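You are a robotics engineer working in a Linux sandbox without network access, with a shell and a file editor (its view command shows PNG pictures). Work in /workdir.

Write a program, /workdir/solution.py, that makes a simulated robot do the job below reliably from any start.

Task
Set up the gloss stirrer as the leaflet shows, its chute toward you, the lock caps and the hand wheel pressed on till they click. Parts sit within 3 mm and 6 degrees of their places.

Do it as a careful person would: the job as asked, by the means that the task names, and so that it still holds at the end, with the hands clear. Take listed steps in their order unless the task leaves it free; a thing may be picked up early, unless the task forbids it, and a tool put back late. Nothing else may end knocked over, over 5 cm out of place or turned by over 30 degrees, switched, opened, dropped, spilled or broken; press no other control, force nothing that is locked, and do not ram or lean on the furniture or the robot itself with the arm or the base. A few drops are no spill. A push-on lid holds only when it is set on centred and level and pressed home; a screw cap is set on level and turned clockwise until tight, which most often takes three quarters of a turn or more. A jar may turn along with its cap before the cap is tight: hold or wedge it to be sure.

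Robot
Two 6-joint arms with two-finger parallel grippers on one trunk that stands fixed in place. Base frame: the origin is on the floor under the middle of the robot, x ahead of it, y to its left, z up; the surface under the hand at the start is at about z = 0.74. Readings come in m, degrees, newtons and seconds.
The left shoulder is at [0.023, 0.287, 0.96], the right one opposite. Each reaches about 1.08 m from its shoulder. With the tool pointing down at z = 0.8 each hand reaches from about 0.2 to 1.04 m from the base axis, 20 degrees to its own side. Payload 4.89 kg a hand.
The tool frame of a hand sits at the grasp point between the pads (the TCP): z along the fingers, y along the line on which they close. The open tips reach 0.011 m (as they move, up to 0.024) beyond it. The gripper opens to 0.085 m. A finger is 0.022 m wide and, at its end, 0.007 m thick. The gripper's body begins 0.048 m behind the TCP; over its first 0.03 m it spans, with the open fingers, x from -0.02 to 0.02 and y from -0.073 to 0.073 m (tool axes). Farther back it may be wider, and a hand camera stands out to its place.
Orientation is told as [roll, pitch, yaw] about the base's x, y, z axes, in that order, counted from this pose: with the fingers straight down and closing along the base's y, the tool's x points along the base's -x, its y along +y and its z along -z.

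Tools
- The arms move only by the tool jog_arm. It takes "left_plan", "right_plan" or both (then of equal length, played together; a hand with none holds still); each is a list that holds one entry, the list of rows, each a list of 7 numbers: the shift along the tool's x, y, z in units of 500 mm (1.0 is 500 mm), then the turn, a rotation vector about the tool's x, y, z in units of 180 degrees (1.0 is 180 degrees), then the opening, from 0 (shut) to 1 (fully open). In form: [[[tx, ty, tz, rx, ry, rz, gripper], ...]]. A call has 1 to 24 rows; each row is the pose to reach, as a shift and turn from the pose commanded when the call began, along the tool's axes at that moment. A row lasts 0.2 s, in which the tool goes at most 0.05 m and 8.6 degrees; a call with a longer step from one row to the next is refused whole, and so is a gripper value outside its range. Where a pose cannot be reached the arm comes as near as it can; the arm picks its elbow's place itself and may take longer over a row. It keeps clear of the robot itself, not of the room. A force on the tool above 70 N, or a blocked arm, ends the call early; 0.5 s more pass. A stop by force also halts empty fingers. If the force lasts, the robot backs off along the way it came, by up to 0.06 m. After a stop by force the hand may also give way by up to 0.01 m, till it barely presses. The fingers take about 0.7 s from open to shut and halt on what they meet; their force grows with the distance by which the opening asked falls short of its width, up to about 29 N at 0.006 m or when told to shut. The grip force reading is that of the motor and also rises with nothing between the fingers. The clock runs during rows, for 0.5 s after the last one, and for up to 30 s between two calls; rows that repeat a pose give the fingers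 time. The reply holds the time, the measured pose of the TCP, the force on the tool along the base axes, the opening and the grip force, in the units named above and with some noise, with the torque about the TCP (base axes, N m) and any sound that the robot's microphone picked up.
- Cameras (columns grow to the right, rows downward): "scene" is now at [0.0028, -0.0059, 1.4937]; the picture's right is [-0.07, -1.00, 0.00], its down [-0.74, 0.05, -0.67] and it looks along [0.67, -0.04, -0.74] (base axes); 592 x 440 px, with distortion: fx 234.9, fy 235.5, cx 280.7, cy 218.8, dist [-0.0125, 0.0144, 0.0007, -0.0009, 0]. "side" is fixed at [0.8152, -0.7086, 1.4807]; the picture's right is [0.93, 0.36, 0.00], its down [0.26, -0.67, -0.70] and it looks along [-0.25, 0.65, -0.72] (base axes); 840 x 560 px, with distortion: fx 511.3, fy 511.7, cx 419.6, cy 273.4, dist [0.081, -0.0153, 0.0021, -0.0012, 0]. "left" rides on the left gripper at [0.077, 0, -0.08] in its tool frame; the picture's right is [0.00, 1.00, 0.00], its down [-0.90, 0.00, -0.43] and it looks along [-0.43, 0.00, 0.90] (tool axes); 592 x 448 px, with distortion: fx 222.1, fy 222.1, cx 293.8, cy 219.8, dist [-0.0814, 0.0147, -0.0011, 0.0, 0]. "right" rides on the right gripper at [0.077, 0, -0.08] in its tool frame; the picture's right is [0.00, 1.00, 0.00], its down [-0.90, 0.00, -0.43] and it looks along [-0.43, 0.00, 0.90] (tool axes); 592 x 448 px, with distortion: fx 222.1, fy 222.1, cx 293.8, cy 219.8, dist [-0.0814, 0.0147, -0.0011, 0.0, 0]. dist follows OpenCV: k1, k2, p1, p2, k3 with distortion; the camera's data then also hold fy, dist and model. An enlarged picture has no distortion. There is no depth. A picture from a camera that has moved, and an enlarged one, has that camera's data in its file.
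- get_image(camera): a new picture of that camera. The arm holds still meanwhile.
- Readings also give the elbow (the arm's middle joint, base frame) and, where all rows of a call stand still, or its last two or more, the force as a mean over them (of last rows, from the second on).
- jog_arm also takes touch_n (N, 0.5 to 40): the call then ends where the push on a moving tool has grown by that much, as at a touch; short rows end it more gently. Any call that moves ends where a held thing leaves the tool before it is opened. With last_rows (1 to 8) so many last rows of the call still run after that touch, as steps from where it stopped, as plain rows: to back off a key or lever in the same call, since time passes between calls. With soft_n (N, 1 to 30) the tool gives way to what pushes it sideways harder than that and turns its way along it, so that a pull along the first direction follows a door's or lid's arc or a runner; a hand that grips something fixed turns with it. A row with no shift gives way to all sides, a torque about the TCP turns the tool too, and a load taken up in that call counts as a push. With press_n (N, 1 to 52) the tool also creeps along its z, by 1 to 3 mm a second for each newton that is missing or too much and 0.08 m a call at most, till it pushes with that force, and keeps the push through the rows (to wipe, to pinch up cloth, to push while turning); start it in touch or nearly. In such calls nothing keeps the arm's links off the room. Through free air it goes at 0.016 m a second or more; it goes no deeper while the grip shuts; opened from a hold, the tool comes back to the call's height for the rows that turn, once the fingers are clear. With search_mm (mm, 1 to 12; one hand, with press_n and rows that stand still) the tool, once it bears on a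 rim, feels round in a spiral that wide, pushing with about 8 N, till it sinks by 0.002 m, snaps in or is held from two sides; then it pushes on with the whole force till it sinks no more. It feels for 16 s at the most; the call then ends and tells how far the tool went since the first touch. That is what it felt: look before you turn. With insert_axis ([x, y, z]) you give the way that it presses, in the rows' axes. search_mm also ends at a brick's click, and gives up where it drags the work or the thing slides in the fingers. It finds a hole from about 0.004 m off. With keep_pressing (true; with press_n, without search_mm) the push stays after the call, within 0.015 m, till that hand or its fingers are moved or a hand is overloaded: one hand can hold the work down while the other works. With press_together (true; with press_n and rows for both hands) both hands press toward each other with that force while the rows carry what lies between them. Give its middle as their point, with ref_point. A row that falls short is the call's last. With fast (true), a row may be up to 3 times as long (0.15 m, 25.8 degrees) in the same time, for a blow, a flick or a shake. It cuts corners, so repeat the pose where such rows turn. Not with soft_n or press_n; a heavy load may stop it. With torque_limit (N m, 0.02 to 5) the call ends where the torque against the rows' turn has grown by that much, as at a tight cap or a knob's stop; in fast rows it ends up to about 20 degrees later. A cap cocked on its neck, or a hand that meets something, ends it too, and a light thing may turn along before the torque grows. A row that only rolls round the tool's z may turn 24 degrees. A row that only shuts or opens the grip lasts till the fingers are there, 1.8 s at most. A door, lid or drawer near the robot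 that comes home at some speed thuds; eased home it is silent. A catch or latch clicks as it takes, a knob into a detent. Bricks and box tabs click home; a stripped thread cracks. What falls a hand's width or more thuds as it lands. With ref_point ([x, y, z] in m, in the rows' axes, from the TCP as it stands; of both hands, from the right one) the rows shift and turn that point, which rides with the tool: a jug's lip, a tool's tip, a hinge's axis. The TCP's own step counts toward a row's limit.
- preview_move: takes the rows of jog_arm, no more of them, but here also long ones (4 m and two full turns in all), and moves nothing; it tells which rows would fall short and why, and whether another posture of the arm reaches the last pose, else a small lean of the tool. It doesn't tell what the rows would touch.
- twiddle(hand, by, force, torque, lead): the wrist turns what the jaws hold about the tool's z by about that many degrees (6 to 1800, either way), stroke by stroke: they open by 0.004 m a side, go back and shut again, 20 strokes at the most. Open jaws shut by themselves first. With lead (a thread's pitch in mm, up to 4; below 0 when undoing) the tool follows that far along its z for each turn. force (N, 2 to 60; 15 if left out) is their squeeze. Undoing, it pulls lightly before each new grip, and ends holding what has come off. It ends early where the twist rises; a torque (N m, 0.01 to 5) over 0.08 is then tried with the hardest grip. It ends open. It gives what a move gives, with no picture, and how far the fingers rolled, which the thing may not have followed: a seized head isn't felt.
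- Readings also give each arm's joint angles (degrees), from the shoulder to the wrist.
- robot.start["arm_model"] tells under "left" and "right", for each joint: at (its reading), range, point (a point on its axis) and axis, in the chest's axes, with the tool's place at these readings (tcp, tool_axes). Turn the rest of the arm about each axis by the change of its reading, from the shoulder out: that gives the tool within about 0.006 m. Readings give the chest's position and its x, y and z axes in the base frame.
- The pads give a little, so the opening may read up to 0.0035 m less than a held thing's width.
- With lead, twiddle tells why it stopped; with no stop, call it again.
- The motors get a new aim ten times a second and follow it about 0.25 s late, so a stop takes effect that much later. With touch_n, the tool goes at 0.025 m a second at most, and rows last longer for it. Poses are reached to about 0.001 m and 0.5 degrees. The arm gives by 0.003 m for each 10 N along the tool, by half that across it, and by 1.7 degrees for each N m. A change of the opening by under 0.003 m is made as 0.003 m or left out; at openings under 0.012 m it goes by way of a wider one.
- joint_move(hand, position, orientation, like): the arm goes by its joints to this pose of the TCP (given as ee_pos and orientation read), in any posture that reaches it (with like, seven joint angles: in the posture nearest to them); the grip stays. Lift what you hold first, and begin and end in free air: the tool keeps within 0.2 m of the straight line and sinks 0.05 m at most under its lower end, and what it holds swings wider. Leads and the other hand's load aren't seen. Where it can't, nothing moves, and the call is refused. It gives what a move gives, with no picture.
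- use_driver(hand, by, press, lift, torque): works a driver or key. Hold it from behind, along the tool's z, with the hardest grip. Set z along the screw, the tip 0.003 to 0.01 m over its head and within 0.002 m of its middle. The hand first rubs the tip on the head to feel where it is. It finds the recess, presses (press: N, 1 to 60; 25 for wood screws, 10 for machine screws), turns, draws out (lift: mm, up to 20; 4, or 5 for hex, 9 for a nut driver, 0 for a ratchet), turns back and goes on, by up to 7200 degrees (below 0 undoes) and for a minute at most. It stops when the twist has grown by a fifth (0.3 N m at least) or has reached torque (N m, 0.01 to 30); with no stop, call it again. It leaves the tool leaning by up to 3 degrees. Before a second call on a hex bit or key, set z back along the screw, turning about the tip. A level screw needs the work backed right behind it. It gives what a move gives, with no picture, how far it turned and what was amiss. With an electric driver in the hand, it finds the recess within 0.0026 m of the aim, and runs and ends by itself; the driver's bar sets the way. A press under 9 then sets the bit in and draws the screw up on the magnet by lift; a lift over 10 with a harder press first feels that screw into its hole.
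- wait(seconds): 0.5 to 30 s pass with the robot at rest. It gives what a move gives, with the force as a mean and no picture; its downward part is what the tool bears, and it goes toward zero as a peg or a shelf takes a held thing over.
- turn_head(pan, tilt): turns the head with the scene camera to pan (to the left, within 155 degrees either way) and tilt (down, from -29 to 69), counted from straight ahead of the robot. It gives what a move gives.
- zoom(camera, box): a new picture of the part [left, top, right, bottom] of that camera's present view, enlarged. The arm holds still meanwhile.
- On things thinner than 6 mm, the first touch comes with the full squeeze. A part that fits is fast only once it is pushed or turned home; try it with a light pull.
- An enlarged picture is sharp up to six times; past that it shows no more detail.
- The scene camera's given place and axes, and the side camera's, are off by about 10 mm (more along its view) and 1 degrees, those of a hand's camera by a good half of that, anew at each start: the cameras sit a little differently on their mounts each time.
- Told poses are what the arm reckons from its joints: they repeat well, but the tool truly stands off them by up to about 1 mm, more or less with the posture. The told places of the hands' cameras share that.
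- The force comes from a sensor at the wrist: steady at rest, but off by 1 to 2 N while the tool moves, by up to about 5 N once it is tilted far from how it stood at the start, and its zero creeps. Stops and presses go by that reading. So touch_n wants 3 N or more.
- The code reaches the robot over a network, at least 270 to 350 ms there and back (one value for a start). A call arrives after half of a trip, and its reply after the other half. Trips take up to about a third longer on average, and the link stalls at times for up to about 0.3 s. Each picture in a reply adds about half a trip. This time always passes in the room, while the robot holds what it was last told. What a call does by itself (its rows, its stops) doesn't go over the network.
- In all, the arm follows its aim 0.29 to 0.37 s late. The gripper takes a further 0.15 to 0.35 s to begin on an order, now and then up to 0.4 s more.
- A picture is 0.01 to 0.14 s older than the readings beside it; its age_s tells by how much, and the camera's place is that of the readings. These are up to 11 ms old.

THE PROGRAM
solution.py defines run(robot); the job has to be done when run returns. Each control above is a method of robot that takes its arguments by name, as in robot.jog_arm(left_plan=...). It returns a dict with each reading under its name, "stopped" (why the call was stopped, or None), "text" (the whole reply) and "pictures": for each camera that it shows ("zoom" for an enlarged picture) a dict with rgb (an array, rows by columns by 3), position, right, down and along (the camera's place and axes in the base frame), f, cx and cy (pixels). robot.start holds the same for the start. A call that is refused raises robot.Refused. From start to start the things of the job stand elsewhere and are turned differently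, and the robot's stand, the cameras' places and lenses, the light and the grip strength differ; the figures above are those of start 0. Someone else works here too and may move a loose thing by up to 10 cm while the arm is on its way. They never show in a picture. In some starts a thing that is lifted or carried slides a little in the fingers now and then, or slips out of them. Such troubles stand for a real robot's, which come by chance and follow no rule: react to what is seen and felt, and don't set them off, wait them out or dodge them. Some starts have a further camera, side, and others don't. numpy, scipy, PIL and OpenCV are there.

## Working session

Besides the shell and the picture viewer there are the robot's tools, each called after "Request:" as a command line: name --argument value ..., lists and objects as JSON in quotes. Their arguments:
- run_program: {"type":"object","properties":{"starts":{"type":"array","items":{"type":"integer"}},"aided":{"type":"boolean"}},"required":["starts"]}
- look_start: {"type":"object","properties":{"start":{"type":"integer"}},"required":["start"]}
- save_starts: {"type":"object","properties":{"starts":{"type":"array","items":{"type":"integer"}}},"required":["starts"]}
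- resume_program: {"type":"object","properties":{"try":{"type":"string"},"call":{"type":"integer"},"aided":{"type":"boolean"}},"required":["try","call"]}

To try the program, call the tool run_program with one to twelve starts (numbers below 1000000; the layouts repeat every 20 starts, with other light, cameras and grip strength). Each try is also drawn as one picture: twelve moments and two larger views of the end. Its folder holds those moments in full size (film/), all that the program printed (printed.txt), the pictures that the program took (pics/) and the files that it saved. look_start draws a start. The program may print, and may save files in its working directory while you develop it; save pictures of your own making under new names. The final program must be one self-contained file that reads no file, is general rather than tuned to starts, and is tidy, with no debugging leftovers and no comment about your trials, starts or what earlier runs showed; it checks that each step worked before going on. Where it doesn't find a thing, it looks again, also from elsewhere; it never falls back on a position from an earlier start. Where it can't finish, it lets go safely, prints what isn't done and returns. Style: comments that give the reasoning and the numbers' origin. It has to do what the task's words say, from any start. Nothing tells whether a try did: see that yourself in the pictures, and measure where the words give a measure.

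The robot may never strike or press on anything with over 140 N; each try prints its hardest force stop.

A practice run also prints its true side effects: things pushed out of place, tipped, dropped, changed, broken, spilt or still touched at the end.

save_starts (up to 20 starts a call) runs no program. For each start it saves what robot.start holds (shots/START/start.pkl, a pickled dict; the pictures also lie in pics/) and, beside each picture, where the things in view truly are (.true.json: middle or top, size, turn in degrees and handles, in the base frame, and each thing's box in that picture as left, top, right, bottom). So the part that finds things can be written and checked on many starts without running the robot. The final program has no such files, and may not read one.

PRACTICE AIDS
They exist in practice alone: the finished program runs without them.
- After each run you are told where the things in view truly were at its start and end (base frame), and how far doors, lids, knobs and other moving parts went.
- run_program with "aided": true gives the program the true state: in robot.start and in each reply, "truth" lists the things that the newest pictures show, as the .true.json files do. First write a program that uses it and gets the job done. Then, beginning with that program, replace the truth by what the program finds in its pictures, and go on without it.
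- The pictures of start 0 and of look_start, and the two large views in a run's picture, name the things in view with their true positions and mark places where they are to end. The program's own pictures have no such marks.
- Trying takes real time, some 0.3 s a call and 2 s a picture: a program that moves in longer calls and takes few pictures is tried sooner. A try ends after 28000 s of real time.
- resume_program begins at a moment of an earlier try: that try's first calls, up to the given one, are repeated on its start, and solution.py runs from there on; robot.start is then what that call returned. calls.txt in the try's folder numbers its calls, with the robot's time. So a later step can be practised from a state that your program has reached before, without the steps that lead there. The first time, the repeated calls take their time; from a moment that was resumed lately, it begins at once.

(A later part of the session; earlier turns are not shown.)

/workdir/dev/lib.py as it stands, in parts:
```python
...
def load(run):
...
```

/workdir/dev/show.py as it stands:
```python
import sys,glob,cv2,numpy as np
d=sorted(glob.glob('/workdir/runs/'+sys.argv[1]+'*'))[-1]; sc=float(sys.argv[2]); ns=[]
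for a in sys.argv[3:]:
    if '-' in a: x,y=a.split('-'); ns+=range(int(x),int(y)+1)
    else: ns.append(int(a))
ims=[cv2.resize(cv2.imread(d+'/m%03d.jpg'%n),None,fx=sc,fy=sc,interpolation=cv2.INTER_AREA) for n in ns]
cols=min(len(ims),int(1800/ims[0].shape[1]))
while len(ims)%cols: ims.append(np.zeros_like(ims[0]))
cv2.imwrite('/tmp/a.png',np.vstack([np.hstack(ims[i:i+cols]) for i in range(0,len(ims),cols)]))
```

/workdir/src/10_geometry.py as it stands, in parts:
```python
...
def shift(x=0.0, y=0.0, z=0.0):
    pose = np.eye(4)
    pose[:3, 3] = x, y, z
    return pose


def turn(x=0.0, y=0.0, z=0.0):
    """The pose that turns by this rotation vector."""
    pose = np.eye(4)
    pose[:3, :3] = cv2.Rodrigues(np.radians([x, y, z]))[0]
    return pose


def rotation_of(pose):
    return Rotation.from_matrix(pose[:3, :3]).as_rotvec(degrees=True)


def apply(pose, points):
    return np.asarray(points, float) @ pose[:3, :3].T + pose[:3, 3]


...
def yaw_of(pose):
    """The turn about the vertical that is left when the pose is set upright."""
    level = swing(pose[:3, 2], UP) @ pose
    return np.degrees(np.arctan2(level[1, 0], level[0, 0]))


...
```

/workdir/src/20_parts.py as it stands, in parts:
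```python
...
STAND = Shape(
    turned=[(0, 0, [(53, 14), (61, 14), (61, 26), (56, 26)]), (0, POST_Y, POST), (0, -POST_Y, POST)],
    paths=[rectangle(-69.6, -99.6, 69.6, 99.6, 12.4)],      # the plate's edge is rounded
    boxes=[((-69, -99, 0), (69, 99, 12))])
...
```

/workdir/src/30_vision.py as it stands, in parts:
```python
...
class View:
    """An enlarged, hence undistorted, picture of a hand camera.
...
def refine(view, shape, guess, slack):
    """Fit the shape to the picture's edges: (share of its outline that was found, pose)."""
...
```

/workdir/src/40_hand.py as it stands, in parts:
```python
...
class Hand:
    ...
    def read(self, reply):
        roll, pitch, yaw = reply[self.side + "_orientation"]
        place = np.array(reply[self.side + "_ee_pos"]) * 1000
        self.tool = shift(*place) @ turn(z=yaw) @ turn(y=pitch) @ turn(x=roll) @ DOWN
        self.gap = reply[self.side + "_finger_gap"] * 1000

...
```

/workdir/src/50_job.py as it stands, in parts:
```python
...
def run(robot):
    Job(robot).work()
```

View /tmp/a.png

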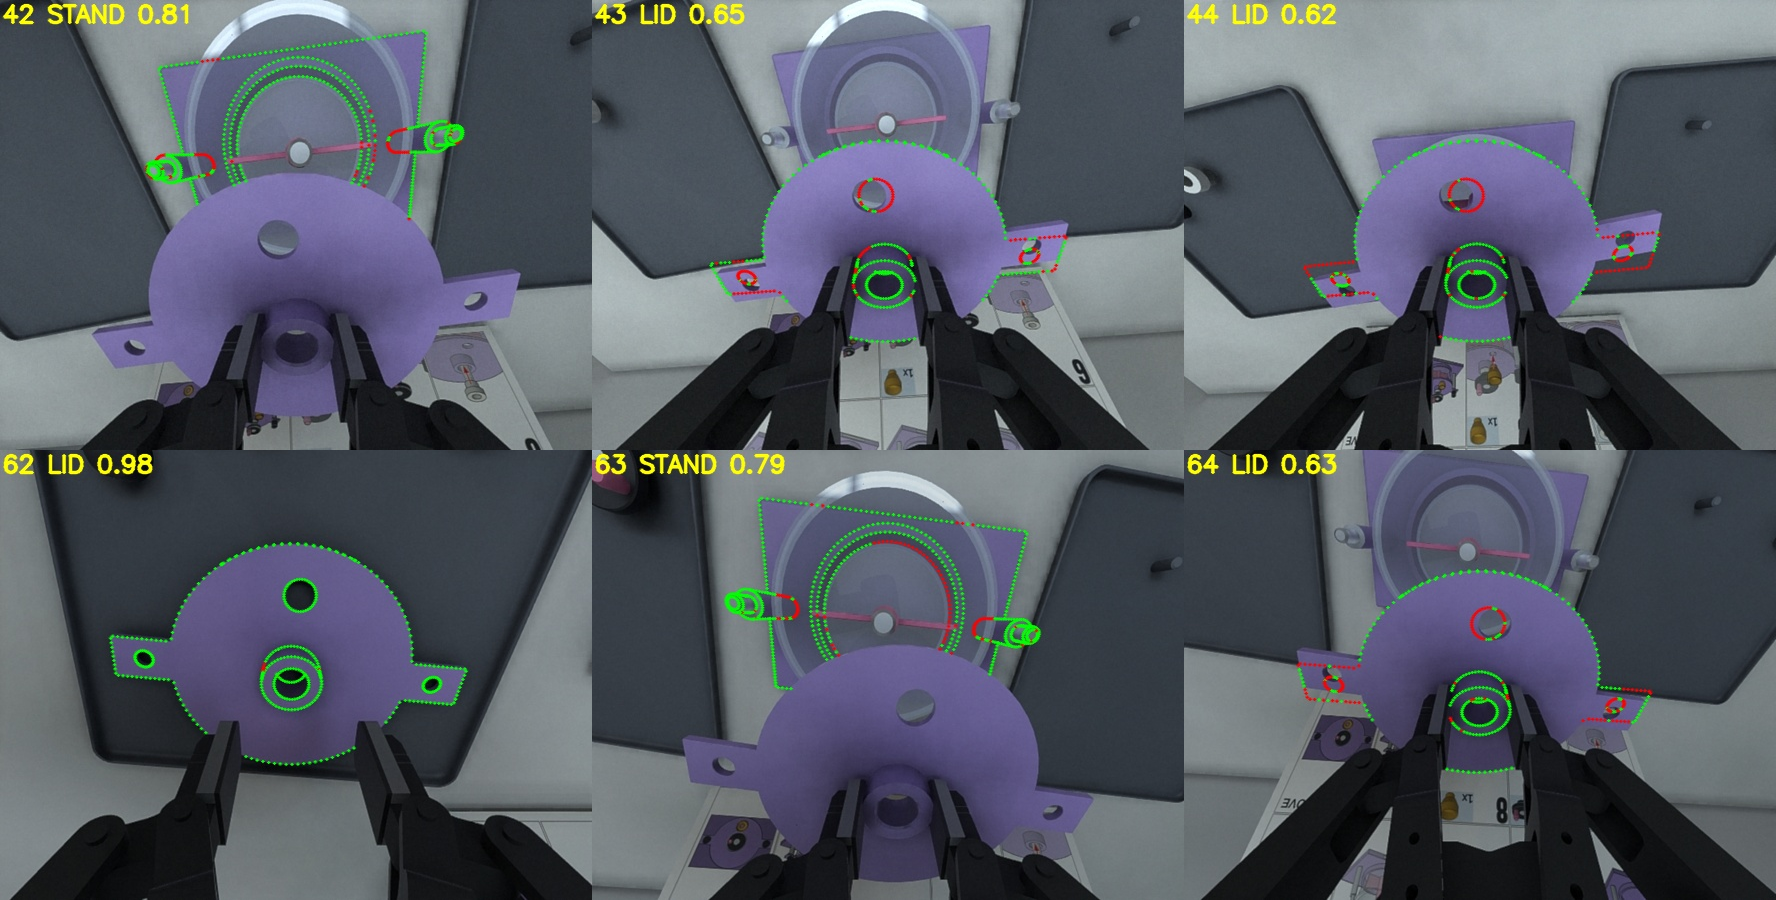

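```bash
cd /workdir && sed -n '1,/^pick/p' runs/011_start26/log.txt | cut -c1-120; grep -E 'STAND' runs/011_start26/log.txt | tail -3 | cut -c1-120; sed -n '/^pick bowl/,/^insert/p' runs/011_start34/log.txt | cut -c1-140;  sed -n '/^pick chute/,$p' runs/011_start34/log.txt | cut -c1-140
```

```text
 m1 STAND 0.61 [685.8 -83.  737.3] tilt 0.8 yaw -0.2 d [ 0.45  1.28 -2.75] 3.2s
 m2 STAND 0.54 [687.  -85.2 732.8] tilt 0.4 yaw 1.0 d [ 0.18 -2.42 -4.48] 3.7s
 m3 STAND 0.3 [ 665.2 -117.   745.1] tilt 0.8 yaw 163.6 d [-17.49  22.57   5.14] 2.9s
 m4 STAND 0.27 [774.  180.  746.6] tilt 0.9 yaw 105.0 d [  2.87 -12.77   6.64] 2.8s
 m5 STAND 0.26 [695.8 -26.2 747.5] tilt 0.8 yaw 130.1 d [ 16.7  -16.53   7.5 ] 3.2s
 m6 STAND 0.26 [ 651.3 -277.6  736.6] tilt 0.1 yaw 68.5 d [ 17.18 -19.69  -3.39] 2.9s
 m7 STAND 0.26 [ 770.1 -289.   734.5] tilt 1.0 yaw 174.3 d [ 15.9  -28.92  -5.5 ] 2.9s
 m8 STAND 0.63 [682.4 -79.3 737. ] tilt 0.4 yaw 0.5 d [ 2.3   0.08 -2.95] 3.0s
 m9 STAND 0.5 [684.2 -80.6 735.1] tilt 0.8 yaw 0.5 d [ 1.51 -1.19 -1.92] 3.2s
 m10 STAND 0.37 [666.1 -38.  737. ] tilt 0.4 yaw 166.8 d [  1.18 -15.71  -2.99] 2.9s
 m11 STAND 0.35 [779.2 171.6 744.7] tilt 1.3 yaw 72.1 d [ 9.39 12.89  4.71] 2.7s
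 m12 STAND 0.23 [627.2 219.2 745.4] tilt 1.1 yaw 78.1 d [  7.7  -10.57   5.43] 4.6s
 m13 STAND 0.3 [712.1 335.5 736.8] tilt 1.1 yaw 20.4 d [12.1   5.43 -3.23] 2.9s
 m14 STAND 0.32 [ 744.8 -157.9  741.4] tilt 2.3 yaw 75.5 d [ 17.99 -18.97   1.35] 3.1s
 m15 STAND 0.77 [688.3 -88.1 727.6] tilt 0.3 yaw 0.3 d [  8.5   -0.19 -12.38] 3.4s
 m16 STAND 0.82 [689.4 -87.8 727.2] tilt 0.1 yaw 0.3 d [ 0.95  0.31 -0.41] 4.0s
 m17 STAND 0.86 [689.2 -88.6 726.9] tilt 0.1 yaw 0.3 d [-0.1  -0.9  -0.32] 1.0s
 m18 STAND 0.81 [688.4 -85.3 727.4] tilt 0.2 yaw 0.4 d [-0.82  2.61  0.16] 1.0s
 m19 STAND 0.85 [694.9 -88.7 729.3] tilt 0.1 yaw 0.4 d [ 5.6  -0.88  2.08] 1.0s
 m20 STAND 0.81 [690.2 -93.3 728.1] tilt 0.1 yaw 0.4 d [ 0.78 -5.65  0.93] 1.0s
 m21 STAND 0.85 [689.2 -88.7 726.9] tilt 0.2 yaw 0.3 d [-0.09 -1.03 -0.29] 1.6s
survey c22
 m22 BOWL_TRAY 0.87 [713.6 164.2 739.2] tilt 0.0 yaw -1.6 d [ 18.09 -26.18   0.29] 0.8s
 m23 BOWL 0.69 [764.6 162.2 744.4] tilt 0.6 yaw 0.0 d [ 0.37 -1.07  2.65] 0.2s
 m24 BOWL 0.71 [765.3 162.3 743.1] tilt 0.3 yaw -0.0 d [ 0.9   0.17 -1.29] 0.5s
 m25 PADDLE 0.78 [627.8 126.1 746.3] tilt 0.4 yaw 178.5 d [-0.16 -2.83  3.38] 1.7s
 m26 PADDLE 0.89 [628.4 126.3 744.5] tilt 0.1 yaw 178.5 d [ 0.59 -0.09 -1.8 ] 2.3s
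 m27 CHUTE 0.63 [683.4 361.6 759.7] tilt 176.4 yaw 177.8 d [ 8.53 13.33 -9.75] 0.6s
 m28 CHUTE 0.62 [681.8 357.9 767.8] tilt 179.4 yaw -24.3 d [-1.44 -2.72  8.  ] 0.9s
 m29 CHUTE 0.73 [636.  250.5 761.9] tilt 93.4 yaw -91.8 d [ 1.66 -6.03  2.81] 0.5s
 m30 CHUTE 0.44 [796.5 405.3 740.7] tilt 56.9 yaw 84.8 d [-2.64  1.85 -5.17] 0.5s
 m31 CHUTE 0.67 [858.6  70.7 746.2] tilt 67.0 yaw -90.1 d [14.78 -5.63 -2.02] 0.5s
 m32 CHUTE 0.6 [726.8 438.4 748.9] tilt 62.3 yaw -4.9 d [-6.53  7.47  1.77] 0.6s
 m33 CHUTE 0.47 [725.7 441.3 749.4] tilt 67.6 yaw -0.6 d [-0.44  3.34 -0.78] 0.7s
 m34 STAND 0.91 [693.8 -87.7 742.4] tilt 0.5 yaw -0.2 d [5.67 2.39 3.48] 0.9s
 m35 STAND 0.87 [687.5 -85.3 743. ] tilt 0.3 yaw -0.4 d [-0.57  4.39  4.06] 1.0s
 m36 STAND 0.9 [691.6 -86.2 744.1] tilt 0.4 yaw -0.3 d [3.41 3.66 5.17] 1.0s
 m37 STAND 0.89 [693.  -92.8 743.8] tilt 0.4 yaw -0.3 d [ 5.18 -2.68  4.89] 1.0s
 m38 STAND 0.88 [693.  -86.6 742.2] tilt 0.6 yaw -0.2 d [4.88 3.49 3.31] 0.9s
survey c39
 m39 LID_TRAY 0.96 [ 702.2 -368.3  740.9] tilt 0.0 yaw -4.7 d [-1.11  1.55  0.49] 0.8s
 m40 LID 0.95 [ 755.1 -372.6  743.8] tilt 0.2 yaw -4.6 d [-0.7  -0.57 -0.64] 2.3s
 m41 LID 0.92 [ 755.5 -372.4  744.1] tilt 0.1 yaw -4.7 d [0.48 0.26 0.3 ] 3.3s
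 m42 CAP 0.95 [ 650.7 -449.8  743. ] tilt 1.1 yaw 0.0 d [ 0.18  0.33 -1.47] 0.2s
 m43 CAP 0.96 [ 651.2 -449.2  743.7] tilt 0.2 yaw 0.0 d [0.29 0.53 0.79] 0.5s
 m44 CAP 0.43 [ 719.5 -366.7  741.5] tilt 19.3 yaw 0.7 d [ 4.52  1.98 -3.43] 0.2s
 m45 CAP 0.89 [ 598.3 -444.   754.1] tilt 4.1 yaw 0.0 d [-0.68  2.75  9.69] 0.2s
 m46 CAP 0.88 [ 599.1 -444.9  744.7] tilt 0.2 yaw -0.0 d [ 1.03 -1.58 -9.37] 0.5s
 m47 BUSHING 1.0 [ 629.9 -382.4  744. ] tilt 9.0 yaw -0.0 d [ 1.61 -0.26 -0.5 ] 0.4s
 m48 BUSHING 0.93 [ 627.3 -382.   745.9] tilt 0.3 yaw 0.0 d [-1.11  0.35  1.98] 0.7s
 m49 WHEEL 0.25 [ 793.7 -471.1  745.4] tilt 2.4 yaw -43.7 d [-14.48  13.27   0.97] 0.6s
 m50 WHEEL 0.87 [ 612.6 -288.3  744.5] tilt 1.1 yaw 141.4 d [-0.55 -1.33  0.05] 0.6s
 m51 WHEEL 0.89 [ 612.8 -288.3  744.6] tilt 0.1 yaw 142.9 d [0.6  0.06 0.12] 1.2s
pick bowl c46
 m72 STAND 0.79 [688.8 -91.  740.7] tilt 0.1 yaw 1.0 d [-0.15  0.12 -0.03] 0.8s
 m75 STAND 0.78 [688.9 -91.  740.7] tilt 0.1 yaw 0.9 d [ 0.13 -0.05 -0.09] 0.9s
 m78 STAND 0.78 [688.9 -91.1 740.7] tilt 0.1 yaw 0.9 d [-0.03 -0.09  0.03] 0.9s
pick bowl c37
 m32 BOWL 0.89 [705.2 208.  744.4] tilt 0.2 yaw -0.0 d [-0.19 -0.18  0.51] 0.4s
    pinned by [-0.07  0.02 -0.29] to [705.11 207.99 744.16]
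  c42 t121 {'touch_n': 4.0} [705.4 207.9 834. ] F [0.1, -0.1, 2.3] gap 21.8 stopped in row 10 (left hand): the force on the tool changed by 
TROUBLE in pick the fingers met something on the way down to the bowl
back_off c42
pick bowl c43
 m33 BOWL 0.11 [685.3 223.9 743.1] tilt 1.3 yaw -0.0 d [-19.73  15.09  -1.02] 0.4s
find bowl c45
 m34 BOWL 0.77 [642.2 239.3 744.4] tilt 0.2 yaw 0.0 d [-0.88 -0.63  1.73] 0.4s
 m35 BOWL 0.81 [642.4 239.7 744.1] tilt 0.0 yaw 0.0 d [ 0.16  0.29 -0.34] 0.4s
 m36 BOWL 0.89 [642.9 239.7 744.3] tilt 0.2 yaw 0.0 d [0.45 0.14 0.21] 0.4s
    pinned by [-0.09  0.03 -0.2 ] to [642.84 239.77 744.06]
  c55 t145 {'touch_n': 4.0} [643.5 240.1 774.8] F [-0.1, -0.7, 0.5] gap 21.8 
  c56 t147 {} [643.5 240.1 774.8] F [0.1, -0.4, 0.6] gap 8.2 
insert bowl c57
pick chute c194
 m71 CHUTE 0.84 [549.  322.2 750.9] tilt 67.6 yaw -79.9 d [0.08 0.36 0.28] 0.2s
    NOT PINNED
  c202 t461 {'touch_n': 4.0} [553.8 299.6 773.9] F [0.6, -0.6, 0.2] gap 46.4 
  c203 t463 {} [553.6 299.5 773.8] F [0.8, -0.2, 0.3] gap 30.8 
put_down c204
 m72 CHUTE 0.83 [549.8 322.4 775.9] tilt 67.6 yaw -79.9 d [ 0.79  0.01 -0.02] 0.2s
    pinned by [-0.03  0.16 -0.3 ] to [549.74 322.58 775.65]
  c209 t479 {'touch_n': 4.0} [444.2 -31.9 771.3] F [1.7, -1.0, -0.5] gap 30.8 stopped in row 16 (left hand): the force on the tool changed b
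  c210 t482 {} [444.2 -31.9 771.3] F [1.9, -0.2, -1.5] gap 42.1 
pick chute c211
 m73 CHUTE 0.85 [438.4 -40.8 740.6] tilt 0.1 yaw -128.8 d [ 0.99 -0.22  0.86] 0.2s
    pinned by [ 0.22  0.03 -0.34] to [438.59 -40.77 740.21]
  c216 t497 {'touch_n': 4.0} [438.8 -41.  777.9] F [1.2, -1.1, 0.7] gap 46.0 
  c217 t499 {} [438.8 -41.  778. ] F [1.1, -0.6, 0.9] gap 31.6 
insert chute c218
 m74 CHUTE_HOLE 1.0 [595.2 -40.2 816.6] tilt 0.0 yaw -128.6 d [1.85 0.87 0.  ] 0.1s
 m75 CHUTE 0.77 [660.5 -43.  909. ] tilt 0.3 yaw -128.9 d [-0.26 -0.23  0.63] 0.3s
    pinned by [ 0.24  0.11 -0.31] to [660.76 -42.86 908.74]
  c223 t511 {'touch_n': 4.0} [595.8 -40.3 868.2] F [1.0, -0.8, 0.1] gap 31.6 
 m76 CHUTE 0.79 [595.3 -40.7 830.6] tilt 0.3 yaw -128.8 d [-0.41 -0.09 -0.16] 0.3s
    pinned by [ 0.04  0.11 -0.1 ] to [595.31 -40.61 830.46]
  c226 t516 {'touch_n': 4.0} [595.7 -40.1 853.9] F [0.5, -0.3, 0.5] gap 31.6 stopped in row 8 (left hand): the force on the tool changed by 
touch at -0.03
  c227 t518 {} [595.7 -40.1 853.9] F [0.9, -0.5, -0.1] gap 42.5 
 m77 CHUTE 0.9 [595.1 -40.5 816.3] tilt 0.1 yaw -128.6 d [-0.06 -0.31 -0.24] 0.2s
seated [ 0.28  0.17 -0.24] 0.09 -128.62
    pinned by [-0.08  0.03  0.12] to [595.03 -40.46 816.44]
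```

```bash
cd /workdir && python3 dev/show.py 011_start26 1 27 28 29; cp /tmp/a.png /tmp/b.png;  python3 dev/show.py 011_start34 1 71 72 77; python3 -c "
import cv2,numpy as np
cv2.imwrite('/tmp/a.png',np.vstack([cv2.imread('/tmp/b.png'),cv2.imread('/tmp/a.png')]))"
```

```text
(no output)
```

View /tmp/a.png

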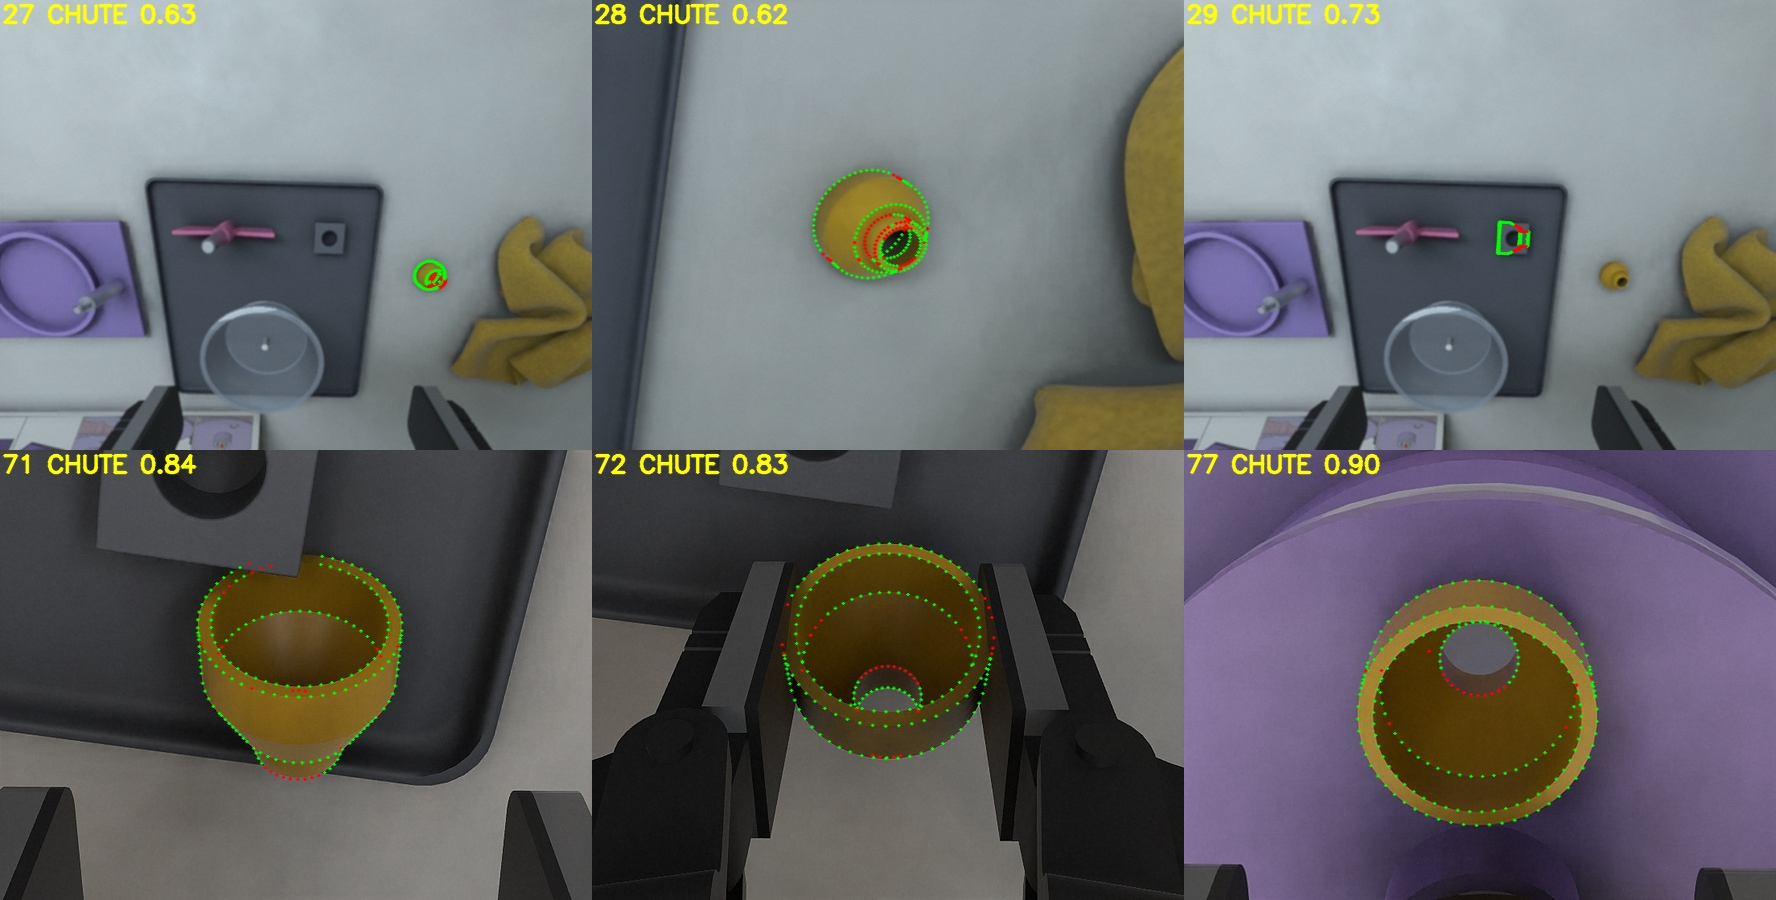

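```bash
cd /workdir && cat > dev/t6.py <<'E'
exec(open('/workdir/dev/lib.py').read())
from scipy.optimize import least_squares
def solve(S,guess,sp,sr):
    def unpack(p): return shift(*p[:3])@turn(*p[3:6]), shift(*p[6:9])@turn(z=p[9])
    def misfit(p):
        error,stand=unpack(p); rows=[p[:3]/10,p[3:6]/0.7]
        for told,seen in S:
            off=inv(stand)@told@error@seen
            rows+=[(apply(off,STAND.centre)-STAND.centre)/sp,rotation_of(off)/sr]
        return np.concatenate(rows)
    r=least_squares(misfit,np.r_[np.zeros(6),guess[:3,3],yaw_of(guess)],loss='soft_l1')
    return r.x,r.fun[6:].reshape(-1,6)
sets=[]
for f in sorted(glob.glob('runs/00[78]_*/data.pkl')):
    d,truth=pickle.load(open(f,'rb'))
    T=[np.array(t['centre'])*1000 for t in truth if t['name']=='stirrer stand'][0]; T[2]=740
    for side in('left','right'):
        S=[]
        for s,k,p,me,t in d:
            if s==side and k=='cal':
                v=View(p,me); q,P=refine(v,STAND,shift(*T),(2,2,3,10,10,15)); S.append((v.told,inv(v.pose)@P))
        sets.append((f[9:17]+side[0],S,T))
for run,T in(('011_start26',[688,-90,740]),('011_start22',[638,10,740]),('011_start34',[638,-40,740])):
    R=[r for r in load(run).values() if r['radius']==35]
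    for k in(0,5): sets.append((run[4:]+'lr'[k//5],[(r['told'],inv(r['pose'])@r['fit']) for r in R[k:k+5]],np.array(T)))
for sp,sr in((.5,.15),(.5,.07),(1,.07)):
    E=[]
    for n,S,T in sets:
        x,res=solve(S,shift(*T),sp,sr); E.append(np.r_[x[6:9]-T,x[9],(res[:,:3]*sp).std(0),(res[:,3:]*sr).std(0)])
        if '26' in n: print(n,x)
    E=np.array(E); print(sp,sr,'mean',E.mean(0),'sd',E[:,:4].std(0),'max',abs(E[:,:4]).max(0))
E
python3 dev/t6.py
```

```text
start26l [ -0.04   3.25 -11.32  -0.1   -0.18   0.04 687.87 -89.55 738.66   0.22]
start26r [ -5.69  -3.29   0.48   0.31   0.57  -0.24 688.8  -89.86 740.22   0.23]
0.5 0.15 mean [-0.09  0.17 -0.35  0.04  0.09  0.1   0.14  0.04  0.03  0.01] sd [0.74 0.66 0.42 0.08] max [1.58 1.53 1.34 0.23]
start26l [  0.07   3.26 -11.32  -0.09  -0.21   0.09 687.87 -89.54 738.66   0.17]
start26r [ -5.74  -3.26   0.49   0.32   0.59  -0.27 688.8  -89.86 740.23   0.26]
0.5 0.07 mean [-0.09  0.16 -0.35  0.05  0.09  0.1   0.14  0.04  0.03  0.01] sd [0.74 0.66 0.42 0.07] max [1.58 1.53 1.34 0.26]
start26l [  0.08   3.06 -11.07  -0.1   -0.21   0.09 687.86 -89.54 738.36   0.17]
start26r [ -5.68  -3.2    0.41   0.31   0.58  -0.25 688.81 -89.85 740.33   0.24]
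1 0.07 mean [-0.08  0.17 -0.32  0.05  0.1   0.1   0.14  0.04  0.03  0.01] sd [0.74 0.66 0.49 0.07] max [1.56 1.53 1.64 0.24]
```

```bash
cd /workdir && ls -la . src dev && cat build.sh && wc -l src/*.py && cat src/10_geometry.py src/20_parts.py
```

```text
.:
total 100
drwxr-xr-x  9 agent agent  4096 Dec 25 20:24 .
drwxr-xr-x 22 root  root   4096 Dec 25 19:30 ..
drwxr-xr-x  2 agent agent  4096 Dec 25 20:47 __pycache__
-rwxr-xr-x  1 agent agent   192 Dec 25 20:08 build.sh
drwxr-xr-x  2 agent agent  4096 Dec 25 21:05 dev
-rw-r--r--  1 agent agent     0 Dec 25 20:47 log.txt
drwxr-xr-x  2 agent agent  4096 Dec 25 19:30 pics
drwxr-xr-x 32 agent agent  4096 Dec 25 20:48 runs
drwxr-xr-x 22 agent agent  4096 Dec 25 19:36 shots
-rw-r--r--  1 agent agent 60762 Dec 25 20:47 solution.py
drwxr-xr-x  2 agent agent  4096 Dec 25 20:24 src
drwxr-xr-x  3 agent agent  4096 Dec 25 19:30 start0

dev:
total 96
drwxr-xr-x 2 agent agent 4096 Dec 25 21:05 .
drwxr-xr-x 9 agent agent 4096 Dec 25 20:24 ..
-rw-r--r-- 1 agent agent 2298 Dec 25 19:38 base.py
-rw-r--r-- 1 agent agent 1447 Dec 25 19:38 e1.py
-rw-r--r-- 1 agent agent 1733 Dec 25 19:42 e2.py
-rw-r--r-- 1 agent agent 1481 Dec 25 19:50 e3.py
-rw-r--r-- 1 agent agent 1883 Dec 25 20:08 e4.py
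-rw-r--r-- 1 agent agent 3307 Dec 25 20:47 hook.py
-rw-r--r-- 1 agent agent 1478 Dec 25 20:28 lib.py
-rw-r--r-- 1 agent agent 1229 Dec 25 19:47 meas.py
-rw-r--r-- 1 agent agent 1309 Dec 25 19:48 meas2.py
-rw-r--r-- 1 agent agent 1100 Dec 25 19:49 meas3.py
-rw-r--r-- 1 agent agent 2392 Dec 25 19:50 meas4.py
-rw-r--r-- 1 agent agent  534 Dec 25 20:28 show.py
-rwxr-xr-x 1 agent agent  373 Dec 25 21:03 sum.sh
-rw-r--r-- 1 agent agent 1026 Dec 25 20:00 t1.py
-rw-r--r-- 1 agent agent  680 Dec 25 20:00 t2.py
-rw-r--r-- 1 agent agent  983 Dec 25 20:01 t3.py
-rw-r--r-- 1 agent agent 1345 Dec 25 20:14 t4.py
-rw-r--r-- 1 agent agent 1068 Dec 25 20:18 t5.py
-rw-r--r-- 1 agent agent 1641 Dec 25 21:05 t6.py
-rw-r--r-- 1 agent agent  513 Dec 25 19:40 tile.py
-rw-r--r-- 1 agent agent 6626 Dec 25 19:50 vis0.py

src:
total 72
drwxr-xr-x 2 agent agent  4096 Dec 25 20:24 .
drwxr-xr-x 9 agent agent  4096 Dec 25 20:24 ..
-rw-r--r-- 1 agent agent  8648 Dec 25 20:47 10_geometry.py
-rw-r--r-- 1 agent agent  6726 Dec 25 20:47 20_parts.py
-rw-r--r-- 1 agent agent 14516 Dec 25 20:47 30_vision.py
-rw-r--r-- 1 agent agent  7149 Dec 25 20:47 40_hand.py
-rw-r--r-- 1 agent agent 20416 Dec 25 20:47 50_job.py
#!/bin/bash
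cd /workdir && cat src/*.py $@ > solution.py && python3 -m py_compile solution.py && python3 -c "import solution" && python3 -m pyflakes solution.py 2>/dev/null; wc -l solution.py
  196 src/10_geometry.py
  118 src/20_parts.py
  264 src/30_vision.py
  145 src/40_hand.py
  425 src/50_job.py
 1148 total
import re
from functools import cached_property
from itertools import product

import cv2
import numpy as np
from numpy.linalg import inv, norm
from scipy.spatial.transform import Rotation

# ---------------------------------------------------------------- poses

UP = np.array([0.0, 0.0, 1.0])
DOWN = np.diag([-1.0, 1.0, -1.0, 1.0])      # the tool at orientation [0, 0, 0]


def shift(x=0.0, y=0.0, z=0.0):
    pose = np.eye(4)
    pose[:3, 3] = x, y, z
    return pose


def turn(x=0.0, y=0.0, z=0.0):
    """The pose that turns by this rotation vector."""
    pose = np.eye(4)
    pose[:3, :3] = cv2.Rodrigues(np.radians([x, y, z]))[0]
    return pose


def rotation_of(pose):
    return Rotation.from_matrix(pose[:3, :3]).as_rotvec(degrees=True)


def apply(pose, points):
    return np.asarray(points, float) @ pose[:3, :3].T + pose[:3, 3]


def placed_at(pose, point):
    """The same orientation at another place."""
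    pose = pose.copy()
    pose[:3, 3] = point
    return pose


def unit(vectors):
    return vectors / (norm(vectors, axis=-1, keepdims=True) + 1e-12)


def wrap(angle, period=360.0):
    return (angle + period / 2) % period - period / 2


def angle_between(a, b):
    return np.degrees(np.arctan2(norm(np.cross(a, b)), a @ b))


def tilt_of(pose):
    return angle_between(pose[:3, 2], UP)


def swing(a, b):
    """The shortest turn that takes direction a to direction b."""
    return turn(*unit(np.cross(a, b)) * angle_between(a, b))


def yaw_of(pose):
    """The turn about the vertical that is left when the pose is set upright."""
    level = swing(pose[:3, 2], UP) @ pose
    return np.degrees(np.arctan2(level[1, 0], level[0, 0]))


# ---------------------------------------------------------------- shapes

class Shape:
    """A thing's edges, as a camera would see them, and its solid, which hides other edges.

    turned: bodies of revolution about z, each (x, y, profile); the profile lists
            (radius, height) corners, outward along the bottom and then up the outside
    paths:  further edges, as chains of corners
    rings:  further round edges, each (x, y, z, radius)
    boxes:  further solid, each (lowest corner, highest corner)
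    clear:  the thing is transparent
    """

    GRID = 4        # cells per mm of the profile rasters

    def __init__(self, turned=(), paths=(), rings=(), boxes=(), clear=False):
        self.turned = [(np.array([x, y, 0.0]), np.array(p, float)) for x, y, p in turned]
        self.boxes = np.array(boxes, float).reshape(-1, 2, 3)
        self.clear = clear
        self.round = not paths and not any(x or y for x, y, *_ in [*turned, *rings])
        self.rasters = [self._raster(profile) for _, profile in self.turned]

        # One row for each edge point: place, direction, the normals of the two faces, sharpness.
        rows, self.walls = [], []
        for origin, profile in self.turned:
            sides = np.roll(profile, -1, axis=0) - profile
            normals = unit(sides[:, ::-1] * [1, -1])
            for i, (radius, z) in enumerate(profile):
                if radius > 0:
                    rows.append(self._circle(origin + z * UP, radius, normals[i - 1], normals[i]))
                    if normals[i, 0] > 0.3:
                        self.walls.append((origin, profile[i], sides[i], normals[i]))
        if rows:    # where a box joins a round body, the round edge is covered
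            rows = [r[self.box_distance(r[:, :3]) > 0.1] for r in rows]
        rows += [self._circle(np.array(r[:3], float), r[3], (0, 1), (-1, 0)) for r in rings]
        for path in paths:
            for a, b in zip(np.array(path[:-1], float), np.array(path[1:], float)):
                count = int(np.clip(norm(b - a) / 2.5, 3, 50))
                points = a + (np.arange(count)[:, None] + 0.5) / count * (b - a)
                rows.append(np.c_[points, np.tile([*unit(b - a), 0, 0, 1, 0, 0, -1, 1], (count, 1))])
        self.edges = np.vstack(rows) if rows else np.zeros((0, 13))
        corners = [corner for box in self.boxes for corner in product(*box.T)]
        self.points = np.vstack([self.edges[:, :3], *corners])
        self.centre = (self.points.min(axis=0) + self.points.max(axis=0)) / 2
        self.size = norm(self.points - self.centre, axis=1).max()

    def _raster(self, profile):
        """The profile, shrunk by half a mm so that an edge does not hide itself."""
        raster = np.zeros((profile.max(axis=0)[::-1] * self.GRID + 12).astype(int), np.uint8)
        corners = np.where(profile == 0, [-5, 0], profile) * self.GRID + [0, 4]
        cv2.fillPoly(raster, [np.round(corners).astype(np.int32)], 1)
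        return cv2.erode(raster, np.ones((5, 5), np.uint8)) > 0

    @staticmethod
    def _circle(middle, radius, first, second):
        count = int(np.clip(14 * np.sqrt(radius), 24, 110))
        angles = np.arange(count) * 2 * np.pi / count
        out = np.c_[np.cos(angles), np.sin(angles), 0 * angles]
        sharp = np.dot(first, second) < 0.85        # a crease of over 30 degrees shows in the shading
        return np.c_[middle + radius * out, np.cross(UP, out), first[0] * out + first[1] * UP,
                     second[0] * out + second[1] * UP, np.full(count, sharp)]

    @cached_property
    def skin(self):
        """Points all over the shape's upper side, close enough that no finger fits between them."""
        tops = [[(x, y, high[2]) for x in np.arange(low[0], high[0], 4) for y in np.arange(low[1], high[1], 4)]
                for low, high in self.boxes]
        return np.vstack([self.points, *tops])

    def box_distance(self, points):
        distance = np.full(points.shape[:-1], np.inf)
        for low, high in self.boxes:
            outside = np.maximum(low - points, points - high).clip(0)
            distance = np.minimum(distance, norm(outside, axis=-1))
        return distance

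    def contains(self, points):
        inside = np.zeros(points.shape[:-1], bool)
        x, y, z = np.moveaxis(points, -1, 0)
        for (origin, _), raster in zip(self.turned, self.rasters):
            column = np.hypot(x - origin[0], y - origin[1]) * self.GRID + 0.5
            row = z * self.GRID + 4.5
            inside |= raster[row.clip(0, raster.shape[0] - 1).astype(int),
                             column.clip(0, raster.shape[1] - 1).astype(int)]
        for low, high in self.boxes + [[0.4], [-0.4]]:
            inside |= ((x > low[0]) & (x < high[0]) & (y > low[1]) & (y < high[1])
                       & (z > low[2]) & (z < high[2]))
        return inside

    def hides(self, points, eye):
        """Which of these points the solid hides from the eye (all in the shape's frame)."""
        hidden = np.zeros(len(points), bool)
        if not self.clear:
            rays = unit(eye - points)
            closest = ((self.centre - points) * rays).sum(axis=1)
            near = norm(points + closest[:, None] * rays - self.centre, axis=1) < self.size
            steps = np.arange(0, 2 * self.size, 0.6 + self.size / 80)
            along = (closest[near] - self.size).clip(0)[:, None] + steps
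            inside = self.contains(points[near, None] + along[..., None] * rays[near, None])
            hidden[near] = (inside & (along < norm(eye - points[near], axis=1)[:, None])).any(axis=1)
        return hidden

    def outline(self, eye):
        """Points and directions of the creases and silhouettes that show from the eye."""
        sight = eye - self.edges[:, :3]
        first = (sight * self.edges[:, 6:9]).sum(axis=1) > 0
        second = (sight * self.edges[:, 9:12]).sum(axis=1) > 0
        rows = [self.edges[(first != second) | (first & (self.edges[:, 12] > 0)) | self.clear, :6]]
        for origin, corner, side, normal in self.walls:
            # A cone's silhouette runs where its normal is square to the line of sight.
            x, y, z = eye - origin
            cosine = (corner[0] - normal[1] / normal[0] * (z - corner[1])) / (np.hypot(x, y) + 1e-9)
            count = int(min(norm(side) / 1.5, 16))
            if abs(cosine) < 0.97 and count > 1:
                stations = corner + (np.arange(count)[:, None] + 0.5) / count * side
                for angle in np.arctan2(y, x) + np.arccos(cosine) * np.array([1, -1]):
                    plane = np.array([[np.cos(angle), np.sin(angle), 0], UP])
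                    rows.append(np.c_[origin + stations @ plane, np.tile(unit(side @ plane), (count, 1))])
        rows = np.vstack(rows)
        rows = rows[~self.hides(rows[:, :3], eye)]
        return rows[:, :3], rows[:, 3:]


def rectangle(x0, y0, x1, y1, z):
    return [(x0, y0, z), (x1, y0, z), (x1, y1, z), (x0, y1, z), (x0, y0, z)]


# ---------------------------------------------------------------- the kit
# The sizes are those of the parts, measured with the hand cameras from several sides. Each frame
# has its origin in the middle of the part's foot; as the leaflet shows the stirrer, all the frames
# have the stand's axes: x away from the robot, y to the left, z up.

POST_Y = 83.0           # the posts, and the holes in the lid's ears
CHUTE_X = -44.0         # the lid's hole for the chute
LID_TOP = 85.0          # above the table, with the lid on
POST = [(0, 14), (8, 14), (8, 80), (4.5, 80), (4.5, 95.5), (3, 97), (0, 97)]

STAND = Shape(
    turned=[(0, 0, [(53, 14), (61, 14), (61, 26), (56, 26)]), (0, POST_Y, POST), (0, -POST_Y, POST)],
    paths=[rectangle(-69.6, -99.6, 69.6, 99.6, 12.4)],      # the plate's edge is rounded
    boxes=[((-69, -99, 0), (69, 99, 12))])
BOWL = Shape(
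    turned=[(0, 0, [(0, 3.3), (4, 3.3), (4, 24.2), (0, 24.2)])],
    rings=[(0, 0, 1.2, 52.3), (0, 0, 3.3, 49.9), (0, 0, 60.3, 68.5), (0, 0, 65.4, 68.5),
           (0, 0, 65.4, 62.5)],
    clear=True)
PADDLE = Shape(
    turned=[(0, 0, [(0, 0), (9, 0), (9, 50), (6, 50), (6, 100.4), (4.5, 102), (0, 102)])],
    paths=[[(x, 10 * s, 2.6), (x, 45.6 * s, 2.6), (x, 51.1 * s, 35.2), (x, 10 * s, 27.8)]
           for x in (-2, 2) for s in (-1, 1)],
    boxes=[((-2, -46, 2.6), (2, 46, 28))])
LID = Shape(
    turned=[(0, 0, [(9.3, 6), (68.6, 6), (68.6, 11), (16, 11), (16, 25.6), (9.3, 25.6)])],
    paths=[[(-12, 69 * s, 11), (-12, 100 * s, 11), (12, 100 * s, 11), (12, 69 * s, 11)] for s in (-1, 1)],
    rings=[(0, POST_Y, 11, 5), (0, -POST_Y, 11, 5), (CHUTE_X, 0, 11, 8.3), (0, 0, 0, 60)],
    boxes=[((-12, 66, 6), (12, 100, 11)), ((-12, -100, 6), (12, -66, 11))])
CAP = Shape(turned=[(0, 0, [(4.8, 0), (11, 0), (11, 18), (6, 19.5), (0, 20), (0, 13), (4.8, 13)])])
BUSHING = Shape(turned=[(0, 0, [(6.3, 0), (8.85, 0), (8.85, 11.7), (13, 11.7), (13, 19.7), (6.3, 19.7)])])
WHEEL = Shape(
    turned=[(0, 0, [(6.2, 0), (11, 0), (11, 12), (25, 12), (26, 13), (26, 21), (25, 22.1), (0, 22.1),
                    (0, 10), (6.2, 10)]),
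            (0, -18, [(0, 22.1), (5, 22.1), (6.5, 36.3), (5, 40), (0, 40)])],
    rings=[(0, 0, 22.2, 8)])
CHUTE = Shape(turned=[(0, 0, [(5.9, 0), (7.6, 0), (7.6, 8.4), (10.65, 8.4), (16, 19.8), (16, 30.6),
                              (13.9, 30.6), (13.9, 19.6), (5.9, 8)])])

RIM = [((-135, -125, 0), (-131, 125, 12)), ((131, -125, 0), (135, 125, 12)),
       ((-135, -125, 0), (135, -121, 12)), ((-135, 121, 0), (135, 125, 12))]
LID_TRAY = Shape(paths=[rectangle(-134, -124, 134, 124, 12)], boxes=RIM)
BOWL_TRAY = Shape(paths=[rectangle(-134, -124, 134, 124, 12), rectangle(-97, 52, -65, 84, 22)],
                  boxes=[*RIM, ((-97, 52, 0), (-65, 84, 22))])      # with a block to hold the chute
TRAY_FLOOR = 4.0

# What a part has to meet first, drawn in the frame of that part when it is on its seat.
BOWL_PIN = Shape(turned=[(0, 0, [(0, 0), (4, 0), (4, 20.9), (0, 20.9)])])
POST_TIP = Shape(turned=[(0, 0, [(0, 0), (4.5, 0), (4.5, 10.5), (3, 12), (0, 12)])])
SHAFT_IN_HUB = Shape(turned=[(0, 0, [(0, 12), (6, 12), (6, 29.8), (4.5, 31.4), (0, 31.4)])])
SHAFT_IN_BUSHING = Shape(turned=[(0, 0, [(0, 0), (6, 0), (6, 8.7), (4.5, 10.3), (0, 10.3)])])
CHUTE_HOLE = Shape(rings=[(0, 0, 8.4, 8.3)])


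class Thing:
    """Something on the table: its shape, how to spot it, and where it was last seen.

    colour  the colour map in which it shows as a blob
    ring    (radius, height) of its plainest round edge
    period  the turn about its axis after which it looks the same (0 if it is round)
    rests   the tilts at which it can lie on a flat top
    proof   the share of its outline that has to be found to believe a fit
    """

    def __init__(self, name, shape, colour=None, ring=None, period=0, rests=(0,), proof=0.65):
        self.name, self.shape, self.colour, self.ring = name, shape, colour, ring
        self.period, self.rests, self.proof = period, rests, proof
        self.pose = None

    @property
    def centre(self):
        return apply(self.pose, self.shape.centre)

    @property
    def points(self):
        return apply(self.pose, self.shape.points)


class Part(Thing):
    """A thing that goes onto the stirrer.

    side    +1 if it is laid out to the left of the stand, -1 to the right
    seat    its place in the stand's frame
    entry   how far above its seat it can first touch, and port the small thing that it meets there
    width   its width at the height waist, where it is gripped
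    depth   how far the fingertips should reach past the waist
    press   for a part that clicks, the point on its top where fingertips can press it on
    """

    def __init__(self, name, shape, side, seat, entry, width, waist, depth, port=None, press=None, **looks):
        super().__init__(name, shape, **looks)
        self.side, self.seat, self.entry, self.port = side, shift(*seat), entry, port
        self.width, self.waist, self.depth, self.press = width, waist, depth, press
        self.fitted = False


def make_parts():
    """The parts in the order of the leaflet's steps 2 to 8; step 1, the stand, is in place."""
    caps = [Part(f"{name} lock cap", CAP, -1, (0, y, LID_TOP), entry=12, width=22, waist=11, depth=7,
                 port=POST_TIP, press=(0, 0, 20), colour="black", ring=(11, 18), rests=(0, 90, 180))
            for name, y in (("left", POST_Y), ("right", -POST_Y))]
    return [
        # The bowl is wider than the gripper opens, so it is carried by the pin in its middle.
        Part("bowl", BOWL, 1, (0, 0, 14), entry=12, width=8, waist=16, depth=9, ring=(65.5, 65), proof=0.45),
        Part("paddle", PADDLE, 1, (0, 0, 17.5), entry=21, width=12, waist=80, depth=18, port=BOWL_PIN,
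             colour="pink", period=180, rests=(0, 90), proof=0.55),
        Part("lid", LID, -1, (0, 0, LID_TOP - 11), entry=40, width=32, waist=19, depth=6,
             colour="purple", ring=(68.6, 11), period=360),
        *caps,
        # The lid's hub is wider than the bushing's flange, so the fingertips must not reach below the flange.
        Part("bushing", BUSHING, -1, (0, 0, 87.9), entry=32, width=26, waist=16, depth=3.5, port=SHAFT_IN_HUB,
             colour="white", ring=(13, 19.7), rests=(0, 71, 90, 180)),
        # Fingertips on the wheel's very middle would graze its knob.
        Part("hand wheel", WHEEL, -1, (0, 0, 109), entry=11, width=52, waist=17, depth=11, port=SHAFT_IN_BUSHING,
             press=(0, 5, 22), colour="black", ring=(25.5, 21.5), period=360),
        Part("chute", CHUTE, 1, (CHUTE_X, 0, 76.6), entry=8.4, width=32, waist=25, depth=10, port=CHUTE_HOLE,
             colour="yellow", ring=(15, 30.6), rests=(0, 68, 90, 180))]
```

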